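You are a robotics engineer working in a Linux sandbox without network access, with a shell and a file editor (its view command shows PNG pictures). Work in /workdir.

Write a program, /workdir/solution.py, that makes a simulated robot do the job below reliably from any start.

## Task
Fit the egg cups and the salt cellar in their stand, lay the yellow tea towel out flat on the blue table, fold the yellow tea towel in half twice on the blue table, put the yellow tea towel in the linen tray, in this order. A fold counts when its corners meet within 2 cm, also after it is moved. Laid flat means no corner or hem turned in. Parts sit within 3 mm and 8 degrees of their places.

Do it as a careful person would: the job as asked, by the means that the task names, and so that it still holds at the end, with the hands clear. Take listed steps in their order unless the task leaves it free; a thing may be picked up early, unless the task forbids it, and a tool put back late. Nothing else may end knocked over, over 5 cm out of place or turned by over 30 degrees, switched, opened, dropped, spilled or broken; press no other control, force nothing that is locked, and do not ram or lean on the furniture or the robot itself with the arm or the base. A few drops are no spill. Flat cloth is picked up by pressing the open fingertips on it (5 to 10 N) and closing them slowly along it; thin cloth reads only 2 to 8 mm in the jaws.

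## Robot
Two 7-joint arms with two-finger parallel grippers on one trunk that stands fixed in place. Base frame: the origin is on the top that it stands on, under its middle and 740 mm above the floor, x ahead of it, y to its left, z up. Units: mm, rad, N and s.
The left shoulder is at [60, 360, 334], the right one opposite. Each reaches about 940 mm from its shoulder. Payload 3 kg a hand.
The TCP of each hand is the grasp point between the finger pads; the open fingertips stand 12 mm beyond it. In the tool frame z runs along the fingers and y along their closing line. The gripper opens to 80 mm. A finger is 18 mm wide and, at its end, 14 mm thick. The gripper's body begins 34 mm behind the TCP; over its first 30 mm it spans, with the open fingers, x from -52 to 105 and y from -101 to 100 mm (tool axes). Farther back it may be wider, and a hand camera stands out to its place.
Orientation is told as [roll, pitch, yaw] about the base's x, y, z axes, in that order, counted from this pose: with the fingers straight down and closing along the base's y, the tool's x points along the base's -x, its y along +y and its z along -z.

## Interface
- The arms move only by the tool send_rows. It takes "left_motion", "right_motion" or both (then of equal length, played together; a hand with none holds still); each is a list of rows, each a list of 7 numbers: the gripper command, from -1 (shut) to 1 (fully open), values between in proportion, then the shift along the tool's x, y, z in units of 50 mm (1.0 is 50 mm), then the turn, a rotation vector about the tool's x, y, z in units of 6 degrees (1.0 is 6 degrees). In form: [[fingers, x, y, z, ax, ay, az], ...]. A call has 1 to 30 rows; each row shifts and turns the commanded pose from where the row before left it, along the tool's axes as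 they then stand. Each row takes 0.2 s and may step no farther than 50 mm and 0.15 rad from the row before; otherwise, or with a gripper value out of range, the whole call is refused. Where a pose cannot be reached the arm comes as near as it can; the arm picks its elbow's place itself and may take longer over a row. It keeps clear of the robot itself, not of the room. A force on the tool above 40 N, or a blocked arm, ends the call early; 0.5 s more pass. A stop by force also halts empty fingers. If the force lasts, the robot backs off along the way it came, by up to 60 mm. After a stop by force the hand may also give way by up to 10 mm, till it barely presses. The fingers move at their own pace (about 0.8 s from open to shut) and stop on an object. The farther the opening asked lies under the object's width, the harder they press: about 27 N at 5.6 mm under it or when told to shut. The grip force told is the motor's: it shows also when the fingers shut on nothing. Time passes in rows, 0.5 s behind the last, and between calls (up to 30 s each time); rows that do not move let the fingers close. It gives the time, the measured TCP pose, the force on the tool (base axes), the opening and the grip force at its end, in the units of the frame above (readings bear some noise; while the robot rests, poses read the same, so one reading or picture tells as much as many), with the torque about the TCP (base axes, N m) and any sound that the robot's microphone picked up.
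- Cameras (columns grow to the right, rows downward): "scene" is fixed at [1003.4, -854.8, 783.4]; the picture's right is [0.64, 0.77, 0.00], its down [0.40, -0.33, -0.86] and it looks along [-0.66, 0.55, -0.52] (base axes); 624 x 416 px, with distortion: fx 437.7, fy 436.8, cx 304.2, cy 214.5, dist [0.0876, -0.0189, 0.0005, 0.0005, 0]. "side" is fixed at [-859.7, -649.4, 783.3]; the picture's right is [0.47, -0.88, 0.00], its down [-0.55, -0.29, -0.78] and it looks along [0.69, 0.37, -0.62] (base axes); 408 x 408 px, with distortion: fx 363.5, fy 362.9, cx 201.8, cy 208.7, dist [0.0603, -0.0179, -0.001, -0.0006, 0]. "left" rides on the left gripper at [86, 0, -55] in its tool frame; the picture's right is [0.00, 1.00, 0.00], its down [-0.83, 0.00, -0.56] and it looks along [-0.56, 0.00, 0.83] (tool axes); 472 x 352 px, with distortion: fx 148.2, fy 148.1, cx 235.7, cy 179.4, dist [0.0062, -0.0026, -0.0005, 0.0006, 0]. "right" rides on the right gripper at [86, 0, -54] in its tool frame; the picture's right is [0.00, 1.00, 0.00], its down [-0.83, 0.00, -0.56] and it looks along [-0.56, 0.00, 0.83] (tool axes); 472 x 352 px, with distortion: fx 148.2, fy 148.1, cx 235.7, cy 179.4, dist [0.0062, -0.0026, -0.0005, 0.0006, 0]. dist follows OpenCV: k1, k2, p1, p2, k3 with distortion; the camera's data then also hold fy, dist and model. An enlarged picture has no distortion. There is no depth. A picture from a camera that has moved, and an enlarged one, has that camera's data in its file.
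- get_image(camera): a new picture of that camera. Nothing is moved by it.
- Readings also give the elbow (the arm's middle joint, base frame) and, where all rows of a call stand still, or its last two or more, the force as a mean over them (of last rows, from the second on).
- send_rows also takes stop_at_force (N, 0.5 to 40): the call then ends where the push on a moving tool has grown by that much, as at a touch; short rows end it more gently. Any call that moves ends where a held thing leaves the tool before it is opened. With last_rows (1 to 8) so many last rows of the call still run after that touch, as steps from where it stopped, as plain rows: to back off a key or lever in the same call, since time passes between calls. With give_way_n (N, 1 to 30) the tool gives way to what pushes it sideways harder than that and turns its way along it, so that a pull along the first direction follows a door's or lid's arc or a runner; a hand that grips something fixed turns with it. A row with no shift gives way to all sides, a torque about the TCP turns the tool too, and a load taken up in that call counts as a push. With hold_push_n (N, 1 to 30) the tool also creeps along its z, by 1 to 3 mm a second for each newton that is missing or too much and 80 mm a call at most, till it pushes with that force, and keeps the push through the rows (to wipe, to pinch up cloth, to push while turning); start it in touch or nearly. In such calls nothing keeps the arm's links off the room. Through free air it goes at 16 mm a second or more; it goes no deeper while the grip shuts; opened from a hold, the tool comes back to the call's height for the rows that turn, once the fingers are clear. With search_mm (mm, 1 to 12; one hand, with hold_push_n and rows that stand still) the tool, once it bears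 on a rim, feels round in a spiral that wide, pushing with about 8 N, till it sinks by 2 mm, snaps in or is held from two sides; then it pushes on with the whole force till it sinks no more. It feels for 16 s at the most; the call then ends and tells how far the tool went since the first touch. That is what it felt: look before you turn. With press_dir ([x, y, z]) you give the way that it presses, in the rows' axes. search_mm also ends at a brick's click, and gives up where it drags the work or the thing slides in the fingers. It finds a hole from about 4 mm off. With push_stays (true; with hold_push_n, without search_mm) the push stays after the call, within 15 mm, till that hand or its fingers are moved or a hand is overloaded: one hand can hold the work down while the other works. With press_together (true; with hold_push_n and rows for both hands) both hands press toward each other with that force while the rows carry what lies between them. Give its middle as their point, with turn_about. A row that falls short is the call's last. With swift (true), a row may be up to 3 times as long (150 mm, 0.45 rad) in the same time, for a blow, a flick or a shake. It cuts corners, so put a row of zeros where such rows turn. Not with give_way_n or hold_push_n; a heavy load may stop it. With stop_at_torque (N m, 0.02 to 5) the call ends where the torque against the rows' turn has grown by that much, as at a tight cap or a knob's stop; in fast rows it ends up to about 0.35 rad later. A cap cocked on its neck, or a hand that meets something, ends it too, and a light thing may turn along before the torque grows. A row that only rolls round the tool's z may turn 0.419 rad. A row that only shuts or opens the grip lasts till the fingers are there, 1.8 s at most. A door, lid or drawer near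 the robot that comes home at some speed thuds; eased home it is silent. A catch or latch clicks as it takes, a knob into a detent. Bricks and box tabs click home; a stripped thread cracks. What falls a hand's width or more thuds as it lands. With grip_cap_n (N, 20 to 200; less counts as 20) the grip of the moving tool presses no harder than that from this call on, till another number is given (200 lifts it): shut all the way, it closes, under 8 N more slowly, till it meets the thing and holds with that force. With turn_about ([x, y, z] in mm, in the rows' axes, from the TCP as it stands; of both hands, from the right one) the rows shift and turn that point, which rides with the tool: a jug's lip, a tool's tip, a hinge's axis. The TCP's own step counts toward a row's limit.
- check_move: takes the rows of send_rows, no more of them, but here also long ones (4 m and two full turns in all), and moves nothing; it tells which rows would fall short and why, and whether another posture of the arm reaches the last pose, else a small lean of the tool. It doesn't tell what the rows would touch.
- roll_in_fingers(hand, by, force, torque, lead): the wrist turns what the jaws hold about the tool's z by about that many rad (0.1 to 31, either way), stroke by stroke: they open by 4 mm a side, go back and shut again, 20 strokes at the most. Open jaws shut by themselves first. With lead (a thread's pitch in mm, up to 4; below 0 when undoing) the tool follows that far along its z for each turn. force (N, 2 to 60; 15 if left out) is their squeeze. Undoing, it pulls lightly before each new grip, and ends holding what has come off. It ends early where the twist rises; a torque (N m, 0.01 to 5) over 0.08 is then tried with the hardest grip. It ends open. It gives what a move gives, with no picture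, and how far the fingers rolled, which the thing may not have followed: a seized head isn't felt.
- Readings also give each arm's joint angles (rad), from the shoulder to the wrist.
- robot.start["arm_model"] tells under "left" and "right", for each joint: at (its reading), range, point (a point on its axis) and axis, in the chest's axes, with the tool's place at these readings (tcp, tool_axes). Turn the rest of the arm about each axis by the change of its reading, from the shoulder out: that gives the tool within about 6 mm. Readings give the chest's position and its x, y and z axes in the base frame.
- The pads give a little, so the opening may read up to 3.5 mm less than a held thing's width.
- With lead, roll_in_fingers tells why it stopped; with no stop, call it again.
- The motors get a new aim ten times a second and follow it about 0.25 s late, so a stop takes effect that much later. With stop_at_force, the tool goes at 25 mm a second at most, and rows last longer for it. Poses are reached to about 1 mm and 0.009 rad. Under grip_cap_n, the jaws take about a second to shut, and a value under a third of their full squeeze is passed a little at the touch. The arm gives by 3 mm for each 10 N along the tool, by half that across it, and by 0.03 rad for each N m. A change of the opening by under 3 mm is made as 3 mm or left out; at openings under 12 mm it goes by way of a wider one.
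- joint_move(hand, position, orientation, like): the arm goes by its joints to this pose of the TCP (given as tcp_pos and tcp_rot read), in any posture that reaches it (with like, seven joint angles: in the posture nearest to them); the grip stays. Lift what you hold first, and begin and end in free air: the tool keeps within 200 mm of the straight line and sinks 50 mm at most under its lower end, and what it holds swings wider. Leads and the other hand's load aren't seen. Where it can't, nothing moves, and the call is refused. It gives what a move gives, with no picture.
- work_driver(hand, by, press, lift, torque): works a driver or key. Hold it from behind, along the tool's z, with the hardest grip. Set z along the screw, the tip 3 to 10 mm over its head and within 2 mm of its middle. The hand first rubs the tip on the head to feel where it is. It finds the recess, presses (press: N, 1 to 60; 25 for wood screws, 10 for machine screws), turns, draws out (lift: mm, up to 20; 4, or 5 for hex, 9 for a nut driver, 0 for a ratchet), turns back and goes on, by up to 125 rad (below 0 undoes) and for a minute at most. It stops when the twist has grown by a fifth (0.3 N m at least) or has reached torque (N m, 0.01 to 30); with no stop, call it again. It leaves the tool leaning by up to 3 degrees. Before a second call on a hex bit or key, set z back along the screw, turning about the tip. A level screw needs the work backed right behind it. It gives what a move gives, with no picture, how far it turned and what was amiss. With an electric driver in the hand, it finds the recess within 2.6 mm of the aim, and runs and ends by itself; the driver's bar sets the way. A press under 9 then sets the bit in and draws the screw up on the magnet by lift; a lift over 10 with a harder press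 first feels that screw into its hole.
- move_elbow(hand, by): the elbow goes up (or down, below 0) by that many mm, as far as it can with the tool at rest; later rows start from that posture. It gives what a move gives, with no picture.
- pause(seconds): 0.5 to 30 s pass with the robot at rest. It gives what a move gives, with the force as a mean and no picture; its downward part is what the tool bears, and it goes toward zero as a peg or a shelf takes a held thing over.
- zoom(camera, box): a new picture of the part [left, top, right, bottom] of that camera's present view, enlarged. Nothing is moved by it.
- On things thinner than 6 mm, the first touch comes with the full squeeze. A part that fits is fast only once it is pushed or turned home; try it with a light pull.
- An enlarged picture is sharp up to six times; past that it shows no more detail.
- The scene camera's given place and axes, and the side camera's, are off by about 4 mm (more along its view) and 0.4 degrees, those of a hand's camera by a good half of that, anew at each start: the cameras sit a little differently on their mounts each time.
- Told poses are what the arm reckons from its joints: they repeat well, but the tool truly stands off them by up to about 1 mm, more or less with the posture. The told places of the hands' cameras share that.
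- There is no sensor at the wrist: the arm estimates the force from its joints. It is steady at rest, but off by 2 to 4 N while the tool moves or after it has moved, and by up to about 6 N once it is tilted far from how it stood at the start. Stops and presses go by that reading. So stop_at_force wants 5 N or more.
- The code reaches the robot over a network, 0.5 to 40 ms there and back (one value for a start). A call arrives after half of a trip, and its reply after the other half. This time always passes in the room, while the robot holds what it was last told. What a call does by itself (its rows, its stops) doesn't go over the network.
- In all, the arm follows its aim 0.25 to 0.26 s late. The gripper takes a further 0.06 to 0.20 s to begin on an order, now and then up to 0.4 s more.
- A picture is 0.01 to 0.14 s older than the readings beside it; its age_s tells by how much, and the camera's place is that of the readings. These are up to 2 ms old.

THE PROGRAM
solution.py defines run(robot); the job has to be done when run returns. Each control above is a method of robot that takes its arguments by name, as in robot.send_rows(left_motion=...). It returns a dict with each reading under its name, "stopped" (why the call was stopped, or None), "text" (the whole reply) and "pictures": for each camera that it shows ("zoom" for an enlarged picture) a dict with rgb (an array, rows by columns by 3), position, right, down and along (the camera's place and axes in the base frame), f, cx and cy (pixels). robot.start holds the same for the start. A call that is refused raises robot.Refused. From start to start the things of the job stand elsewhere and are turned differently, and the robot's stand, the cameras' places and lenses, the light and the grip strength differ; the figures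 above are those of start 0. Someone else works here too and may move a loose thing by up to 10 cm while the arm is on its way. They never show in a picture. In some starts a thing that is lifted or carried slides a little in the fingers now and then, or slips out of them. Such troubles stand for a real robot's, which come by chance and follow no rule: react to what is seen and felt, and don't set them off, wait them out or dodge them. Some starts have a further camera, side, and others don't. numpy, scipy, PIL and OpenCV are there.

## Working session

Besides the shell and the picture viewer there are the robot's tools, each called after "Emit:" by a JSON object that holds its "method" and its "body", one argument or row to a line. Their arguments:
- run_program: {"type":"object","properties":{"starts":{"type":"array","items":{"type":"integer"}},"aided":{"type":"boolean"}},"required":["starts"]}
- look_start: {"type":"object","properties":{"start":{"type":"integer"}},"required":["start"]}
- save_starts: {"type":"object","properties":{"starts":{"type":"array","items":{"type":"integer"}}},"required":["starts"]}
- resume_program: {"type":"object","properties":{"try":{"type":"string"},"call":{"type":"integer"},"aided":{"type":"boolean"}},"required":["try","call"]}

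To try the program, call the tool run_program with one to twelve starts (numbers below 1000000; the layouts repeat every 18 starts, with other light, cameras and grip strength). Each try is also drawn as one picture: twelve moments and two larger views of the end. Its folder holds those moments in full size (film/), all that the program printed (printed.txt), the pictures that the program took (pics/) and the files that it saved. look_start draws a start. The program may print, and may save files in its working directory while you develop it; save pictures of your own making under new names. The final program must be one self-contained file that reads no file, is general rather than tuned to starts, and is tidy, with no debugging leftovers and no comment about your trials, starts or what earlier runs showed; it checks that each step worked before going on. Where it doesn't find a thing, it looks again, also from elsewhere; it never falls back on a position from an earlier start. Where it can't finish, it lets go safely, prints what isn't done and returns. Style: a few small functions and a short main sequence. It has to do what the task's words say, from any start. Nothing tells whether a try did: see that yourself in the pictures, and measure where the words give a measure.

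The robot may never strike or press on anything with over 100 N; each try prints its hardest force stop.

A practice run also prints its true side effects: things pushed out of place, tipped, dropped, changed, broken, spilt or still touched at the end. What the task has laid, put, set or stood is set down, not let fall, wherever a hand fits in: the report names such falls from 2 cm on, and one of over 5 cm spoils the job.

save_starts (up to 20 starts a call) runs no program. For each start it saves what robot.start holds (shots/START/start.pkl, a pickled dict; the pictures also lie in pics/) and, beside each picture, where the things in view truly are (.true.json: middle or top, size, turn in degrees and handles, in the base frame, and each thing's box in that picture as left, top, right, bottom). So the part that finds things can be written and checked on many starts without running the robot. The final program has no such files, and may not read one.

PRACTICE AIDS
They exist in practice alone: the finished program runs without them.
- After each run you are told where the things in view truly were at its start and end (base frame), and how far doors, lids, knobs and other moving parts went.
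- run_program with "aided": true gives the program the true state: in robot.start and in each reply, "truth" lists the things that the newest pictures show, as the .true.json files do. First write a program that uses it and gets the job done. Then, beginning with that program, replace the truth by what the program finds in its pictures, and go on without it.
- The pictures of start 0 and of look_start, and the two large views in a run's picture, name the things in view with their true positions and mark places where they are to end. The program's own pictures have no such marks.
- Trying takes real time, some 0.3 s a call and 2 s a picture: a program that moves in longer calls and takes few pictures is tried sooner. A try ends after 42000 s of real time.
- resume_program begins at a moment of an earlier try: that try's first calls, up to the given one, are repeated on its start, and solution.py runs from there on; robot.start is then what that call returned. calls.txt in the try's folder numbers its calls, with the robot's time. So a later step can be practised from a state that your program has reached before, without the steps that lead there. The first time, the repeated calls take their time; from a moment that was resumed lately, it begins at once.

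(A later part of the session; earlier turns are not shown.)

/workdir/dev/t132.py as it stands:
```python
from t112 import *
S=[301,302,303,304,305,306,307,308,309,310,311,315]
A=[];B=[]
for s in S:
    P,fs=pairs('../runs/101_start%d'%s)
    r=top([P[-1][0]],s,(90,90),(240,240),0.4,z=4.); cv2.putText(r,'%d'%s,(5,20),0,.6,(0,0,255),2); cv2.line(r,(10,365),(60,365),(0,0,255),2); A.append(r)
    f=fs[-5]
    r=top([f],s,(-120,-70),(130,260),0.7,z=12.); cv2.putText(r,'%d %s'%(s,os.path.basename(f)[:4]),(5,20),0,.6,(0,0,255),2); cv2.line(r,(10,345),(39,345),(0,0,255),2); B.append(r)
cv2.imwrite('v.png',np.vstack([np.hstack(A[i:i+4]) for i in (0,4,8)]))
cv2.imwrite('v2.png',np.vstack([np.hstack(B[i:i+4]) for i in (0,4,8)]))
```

View /workdir/dev/v.png

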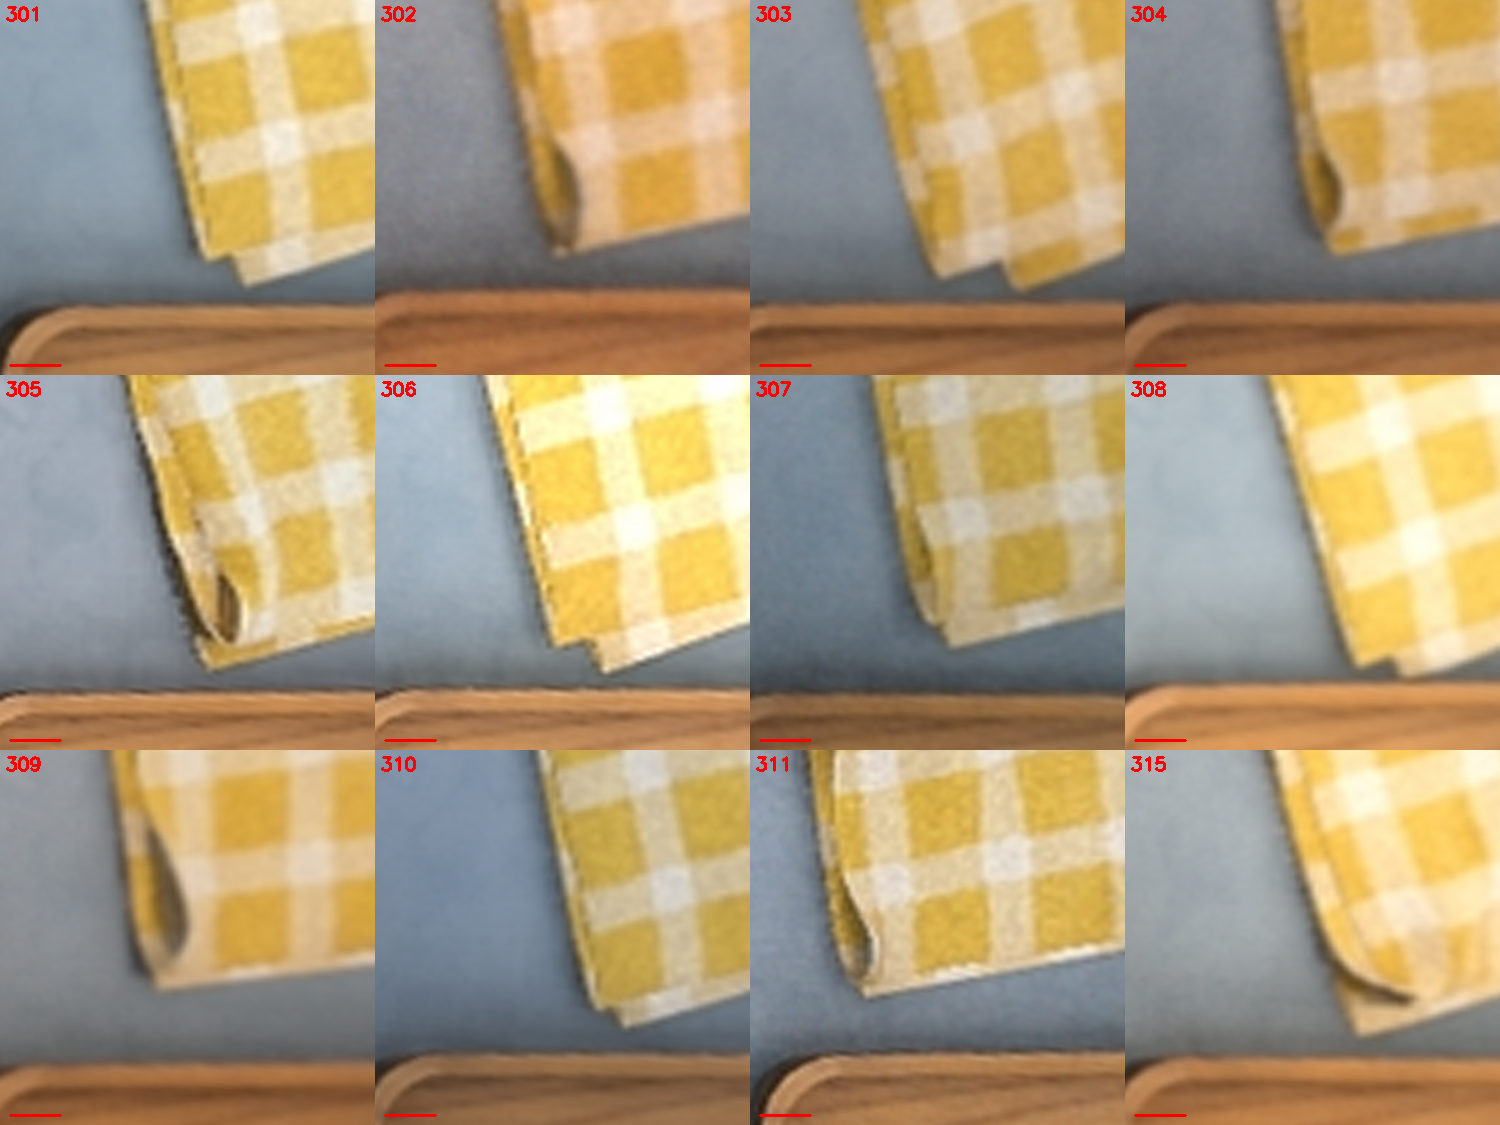

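View /workdir/dev/v2.png

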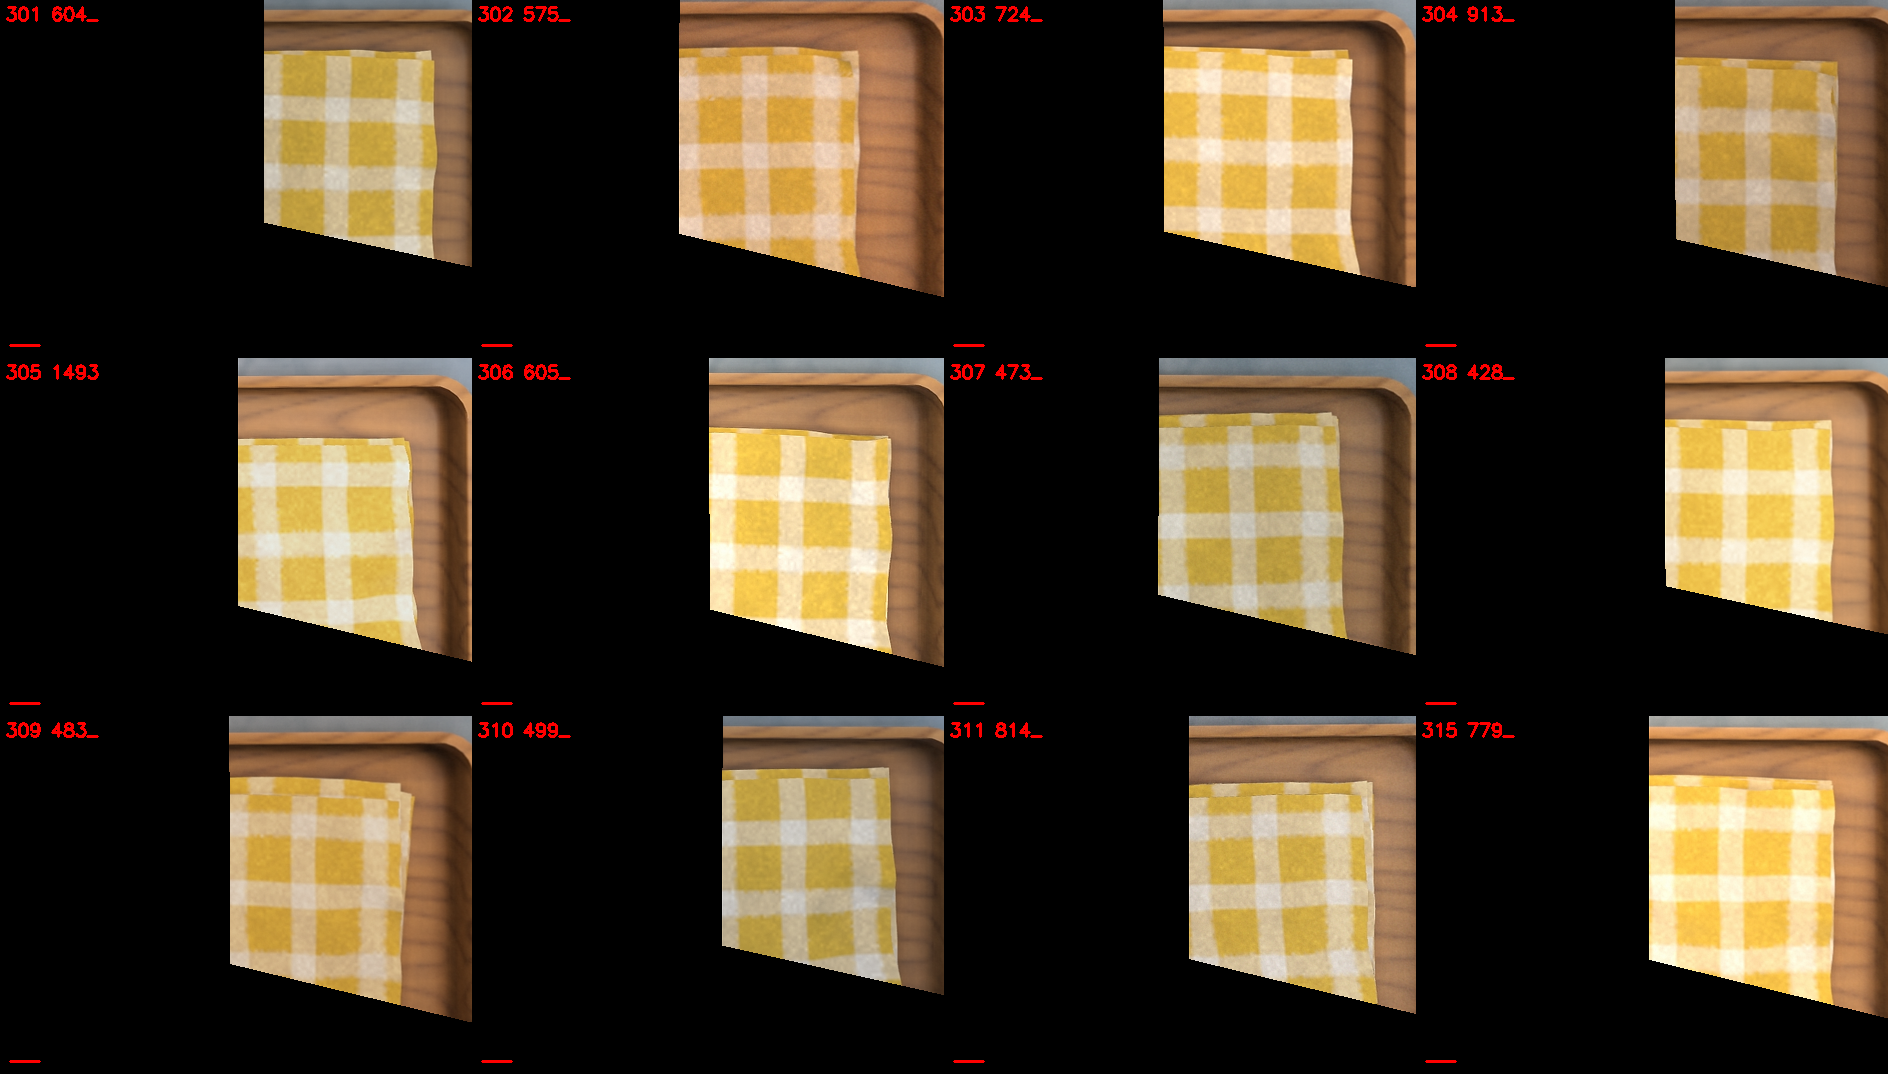

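```bash
cd /workdir/dev; sed -i 's/f=fs\[-5\]/f=fs[-6]/' t132.py; python3 t132.py; for b in 096 097 100 101; do for d in ../runs/${b}_start*; do grep -o 'grips\["left"\] \* \[1, -1\] + ([0-9, ]*)' $d/solution.py; break; done; done; for b in 093 094 095; do for d in ../runs/${b}_start*; do echo $b $(grep -o 'grips\["left"\] \* \[1, -1\] + ([0-9, ]*)' $d/solution.py); break; done; done; for s in 301 302 303 304 305 306 307 308 309 310 311 315; do d=../runs/101_start$s; echo $s $(tail -1 $d/calls.txt) $(stat -c %y $d/printed.txt | cut -c12-19) $(stat -c %y $d/solution.py | cut -c12-19); done
```

```text
grips["left"] * [1, -1] + (0, 16)
grips["left"] * [1, -1] + (0, 16)
grips["left"] * [1, -1] + (3, 20)
grips["left"] * [1, -1] + (3, 20)
093 grips["left"] build.sh cat.py clothdev.py cupdev.py cv.py devlib.py e1.py e10.py e11.py e12.py e13.py e14.py e15.py e16.py e17.py e18.py e19.py e2.py e20.py e21.py e22.py e23.py e24.py e25.py e26.py e27.py e28.py e29.py e3.py e30.py e31.py e32.py e33.py e34.py e35.py e36.py e37.py e38.py e39.py e4.py e40.py e41.py e42.py e43.py e45.py e46.py e47.py e48.py e49.py e5.py e50.py e51.py e52.py e53.py e54.py e6.py e60.py e62.py e63.py e7.py e8.py e9.py ed1.py ed100.py ed101.py ed2.py ed3.py ed4.py ed5.py ed70.py ed71.py ed86.py fallen.py flaps.pkl flaps.txt flatset.py iron.py jm.pkl k.py lay.py ld.py lg.sh lib0.py m1.py m2.py m_scene0.png m_scene1.png m_scene2.png m_side0.png m_side1.png mk60.sh mock.py mon.sh mont.py o.png o.py p1.py p2.py p3.py p4.py p5.py p_common.py parts parts_029 parts_046 parts_051 parts_057 parts_065 parts_069 parts_070 parts_077 parts_085 parts_087 parts_092 parts_093 parts_094 parts_095 parts_097 parts_099 parts_old1 pat.py place.py resume.py rp.sh show.sh solution_096.py solution_101.py sub.py sv.sh sweep.py sweep2.py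 t1.py t10.py t100.py t101.py t102.py t103.py t104.py t105.py t106.py t107.py t11.py t110.py t111.py t112.py t113.py t114.py t115.py t116.py t117.py t118.py t119.py t12.py t120.py t121.py t122.py t123.py t124.py t125.py t126.py t127.py t128.py t129.py t13.py t130.py t131.py t132.py t133.py t134.py t135.py t136.py t137.py t138.py t14.py t16.py t17.py t18.py t19.py t2.py t20.py t21.py t22.py t23.py t24.py t25.py t26.py t27.py t28.py t29.py t3.py t30.py t31.py t32.py t33.py t34.py t35.py t36.py t37.py t38.py t39.py t4.py t40.py t41.py t42.py t43.py t44.py t47.py t48.py t49.py t5.py t50.py t51.py t52.py t53.py t54.py t55.py t56.py t57.py t58.py t59.py t6.py t60.py t61.py t62.py t63.py t64.py t65.py t66.py t67.py t7.py t70.py t71.py t72.py t73.py t74.py t75.py t76.py t77.py t78.py t79.py t8.py t80.py t81.py t82.py t83.py t84.py t85.py t9.py t90.py t91.py t92.py t95.py t96.py t97.py t98.py t99.py t9b.py t_col.py t_h.py t_ik.py t_o.py t_v.py tr.py trace.py tv.py u.py util.py v.png v2.png var.py var.txt x_common.py y_common.py z_common.py [1, -1] + (0, 16)
094 grips["left"] build.sh cat.py clothdev.py cupdev.py cv.py devlib.py e1.py e10.py e11.py e12.py e13.py e14.py e15.py e16.py e17.py e18.py e19.py e2.py e20.py e21.py e22.py e23.py e24.py e25.py e26.py e27.py e28.py e29.py e3.py e30.py e31.py e32.py e33.py e34.py e35.py e36.py e37.py e38.py e39.py e4.py e40.py e41.py e42.py e43.py e45.py e46.py e47.py e48.py e49.py e5.py e50.py e51.py e52.py e53.py e54.py e6.py e60.py e62.py e63.py e7.py e8.py e9.py ed1.py ed100.py ed101.py ed2.py ed3.py ed4.py ed5.py ed70.py ed71.py ed86.py fallen.py flaps.pkl flaps.txt flatset.py iron.py jm.pkl k.py lay.py ld.py lg.sh lib0.py m1.py m2.py m_scene0.png m_scene1.png m_scene2.png m_side0.png m_side1.png mk60.sh mock.py mon.sh mont.py o.png o.py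 p1.py p2.py p3.py p4.py p5.py p_common.py parts parts_029 parts_046 parts_051 parts_057 parts_065 parts_069 parts_070 parts_077 parts_085 parts_087 parts_092 parts_093 parts_094 parts_095 parts_097 parts_099 parts_old1 pat.py place.py resume.py rp.sh show.sh solution_096.py solution_101.py sub.py sv.sh sweep.py sweep2.py t1.py t10.py t100.py t101.py t102.py t103.py t104.py t105.py t106.py t107.py t11.py t110.py t111.py t112.py t113.py t114.py t115.py t116.py t117.py t118.py t119.py t12.py t120.py t121.py t122.py t123.py t124.py t125.py t126.py t127.py t128.py t129.py t13.py t130.py t131.py t132.py t133.py t134.py t135.py t136.py t137.py t138.py t14.py t16.py t17.py t18.py t19.py t2.py t20.py t21.py t22.py t23.py t24.py t25.py t26.py t27.py t28.py t29.py t3.py t30.py t31.py t32.py t33.py t34.py t35.py t36.py t37.py t38.py t39.py t4.py t40.py t41.py t42.py t43.py t44.py t47.py t48.py t49.py t5.py t50.py t51.py t52.py t53.py t54.py t55.py t56.py t57.py t58.py t59.py t6.py t60.py t61.py t62.py t63.py t64.py t65.py t66.py t67.py t7.py t70.py t71.py t72.py t73.py t74.py t75.py t76.py t77.py t78.py t79.py t8.py t80.py t81.py t82.py t83.py t84.py t85.py t9.py t90.py t91.py t92.py t95.py t96.py t97.py t98.py t99.py t9b.py t_col.py t_h.py t_ik.py t_o.py t_v.py tr.py trace.py tv.py u.py util.py v.png v2.png var.py var.txt x_common.py y_common.py z_common.py [1, -1] + (0, 16)
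095 grips["left"] build.sh cat.py clothdev.py cupdev.py cv.py devlib.py e1.py e10.py e11.py e12.py e13.py e14.py e15.py e16.py e17.py e18.py e19.py e2.py e20.py e21.py e22.py e23.py e24.py e25.py e26.py e27.py e28.py e29.py e3.py e30.py e31.py e32.py e33.py e34.py e35.py e36.py e37.py e38.py e39.py e4.py e40.py e41.py e42.py e43.py e45.py e46.py e47.py e48.py e49.py e5.py e50.py e51.py e52.py e53.py e54.py e6.py e60.py e62.py e63.py e7.py e8.py e9.py ed1.py ed100.py ed101.py ed2.py ed3.py ed4.py ed5.py ed70.py ed71.py ed86.py fallen.py flaps.pkl flaps.txt flatset.py iron.py jm.pkl k.py lay.py ld.py lg.sh lib0.py m1.py m2.py m_scene0.png m_scene1.png m_scene2.png m_side0.png m_side1.png mk60.sh mock.py mon.sh mont.py o.png o.py p1.py p2.py p3.py p4.py p5.py p_common.py parts parts_029 parts_046 parts_051 parts_057 parts_065 parts_069 parts_070 parts_077 parts_085 parts_087 parts_092 parts_093 parts_094 parts_095 parts_097 parts_099 parts_old1 pat.py place.py resume.py rp.sh show.sh solution_096.py solution_101.py sub.py sv.sh sweep.py sweep2.py t1.py t10.py t100.py t101.py t102.py t103.py t104.py t105.py t106.py t107.py t11.py t110.py t111.py t112.py t113.py t114.py t115.py t116.py t117.py t118.py t119.py t12.py t120.py t121.py t122.py t123.py t124.py t125.py t126.py t127.py t128.py t129.py t13.py t130.py t131.py t132.py t133.py t134.py t135.py t136.py t137.py t138.py t14.py t16.py t17.py t18.py t19.py t2.py t20.py t21.py t22.py t23.py t24.py t25.py t26.py t27.py t28.py t29.py t3.py t30.py t31.py t32.py t33.py t34.py t35.py t36.py t37.py t38.py t39.py t4.py t40.py t41.py t42.py t43.py t44.py t47.py t48.py t49.py t5.py t50.py t51.py t52.py t53.py t54.py t55.py t56.py t57.py t58.py t59.py t6.py t60.py t61.py t62.py t63.py t64.py t65.py t66.py t67.py t7.py t70.py t71.py t72.py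 t73.py t74.py t75.py t76.py t77.py t78.py t79.py t8.py t80.py t81.py t82.py t83.py t84.py t85.py t9.py t90.py t91.py t92.py t95.py t96.py t97.py t98.py t99.py t9b.py t_col.py t_h.py t_ik.py t_o.py t_v.py tr.py trace.py tv.py u.py util.py v.png v2.png var.py var.txt x_common.py y_common.py z_common.py [1, -1] + (0, 16)
301 556 907.4 s zoom 08:44:47 08:42:03
302 532 872.3 s zoom 08:42:40 08:42:39
303 676 1195.5 s zoom 09:22:42 08:42:02
304 868 1467.5 s zoom 09:47:57 08:42:04
305 1429 2364.0 s zoom 10:42:23 08:42:05
306 564 1023.4 s zoom 08:49:58 08:42:05
307 432 744.4 s zoom 08:42:29 08:42:28
308 396 618.0 s zoom 08:42:39 08:42:39
309 443 724.5 s zoom 08:42:38 08:42:38
310 458 707.4 s zoom 08:42:31 08:42:31
311 752 1359.6 s zoom 09:25:23 08:42:36
315 722 1302.5 s zoom 09:27:28 08:42:05
```

View /workdir/dev/v2.png

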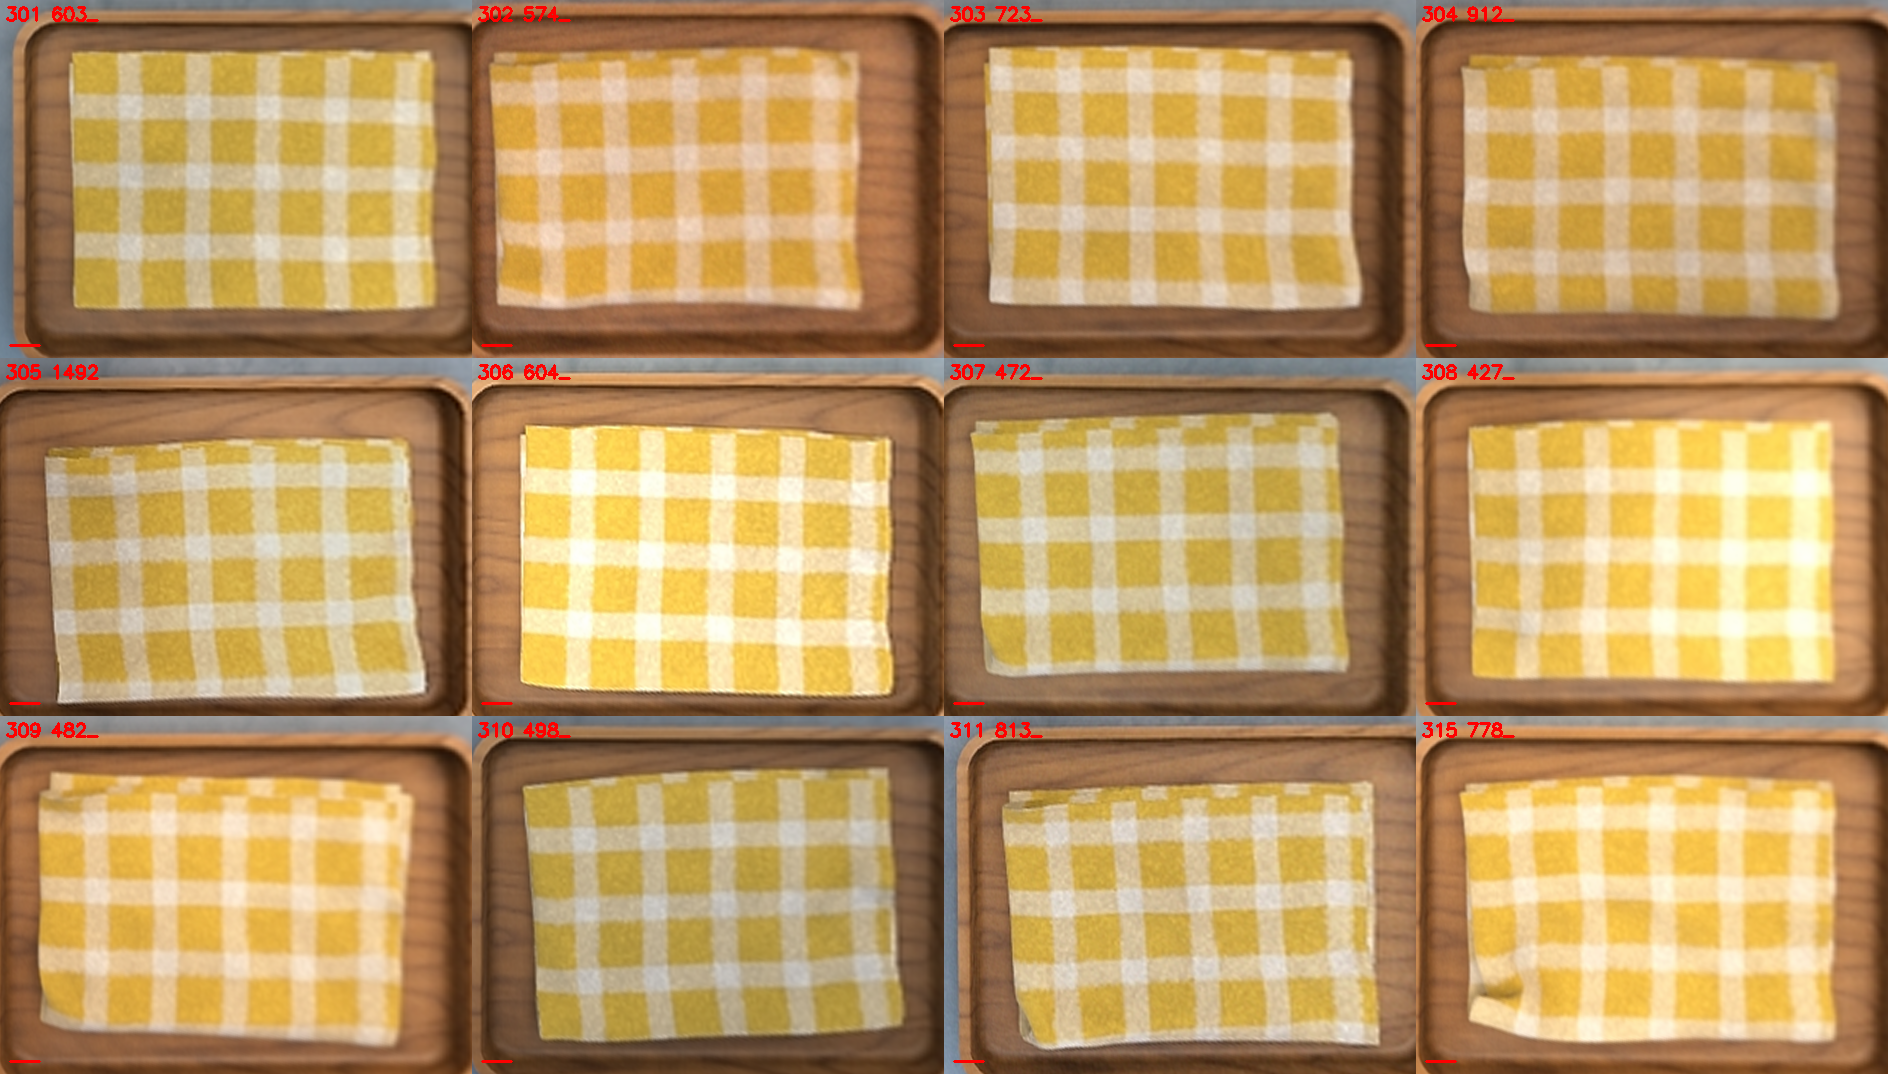

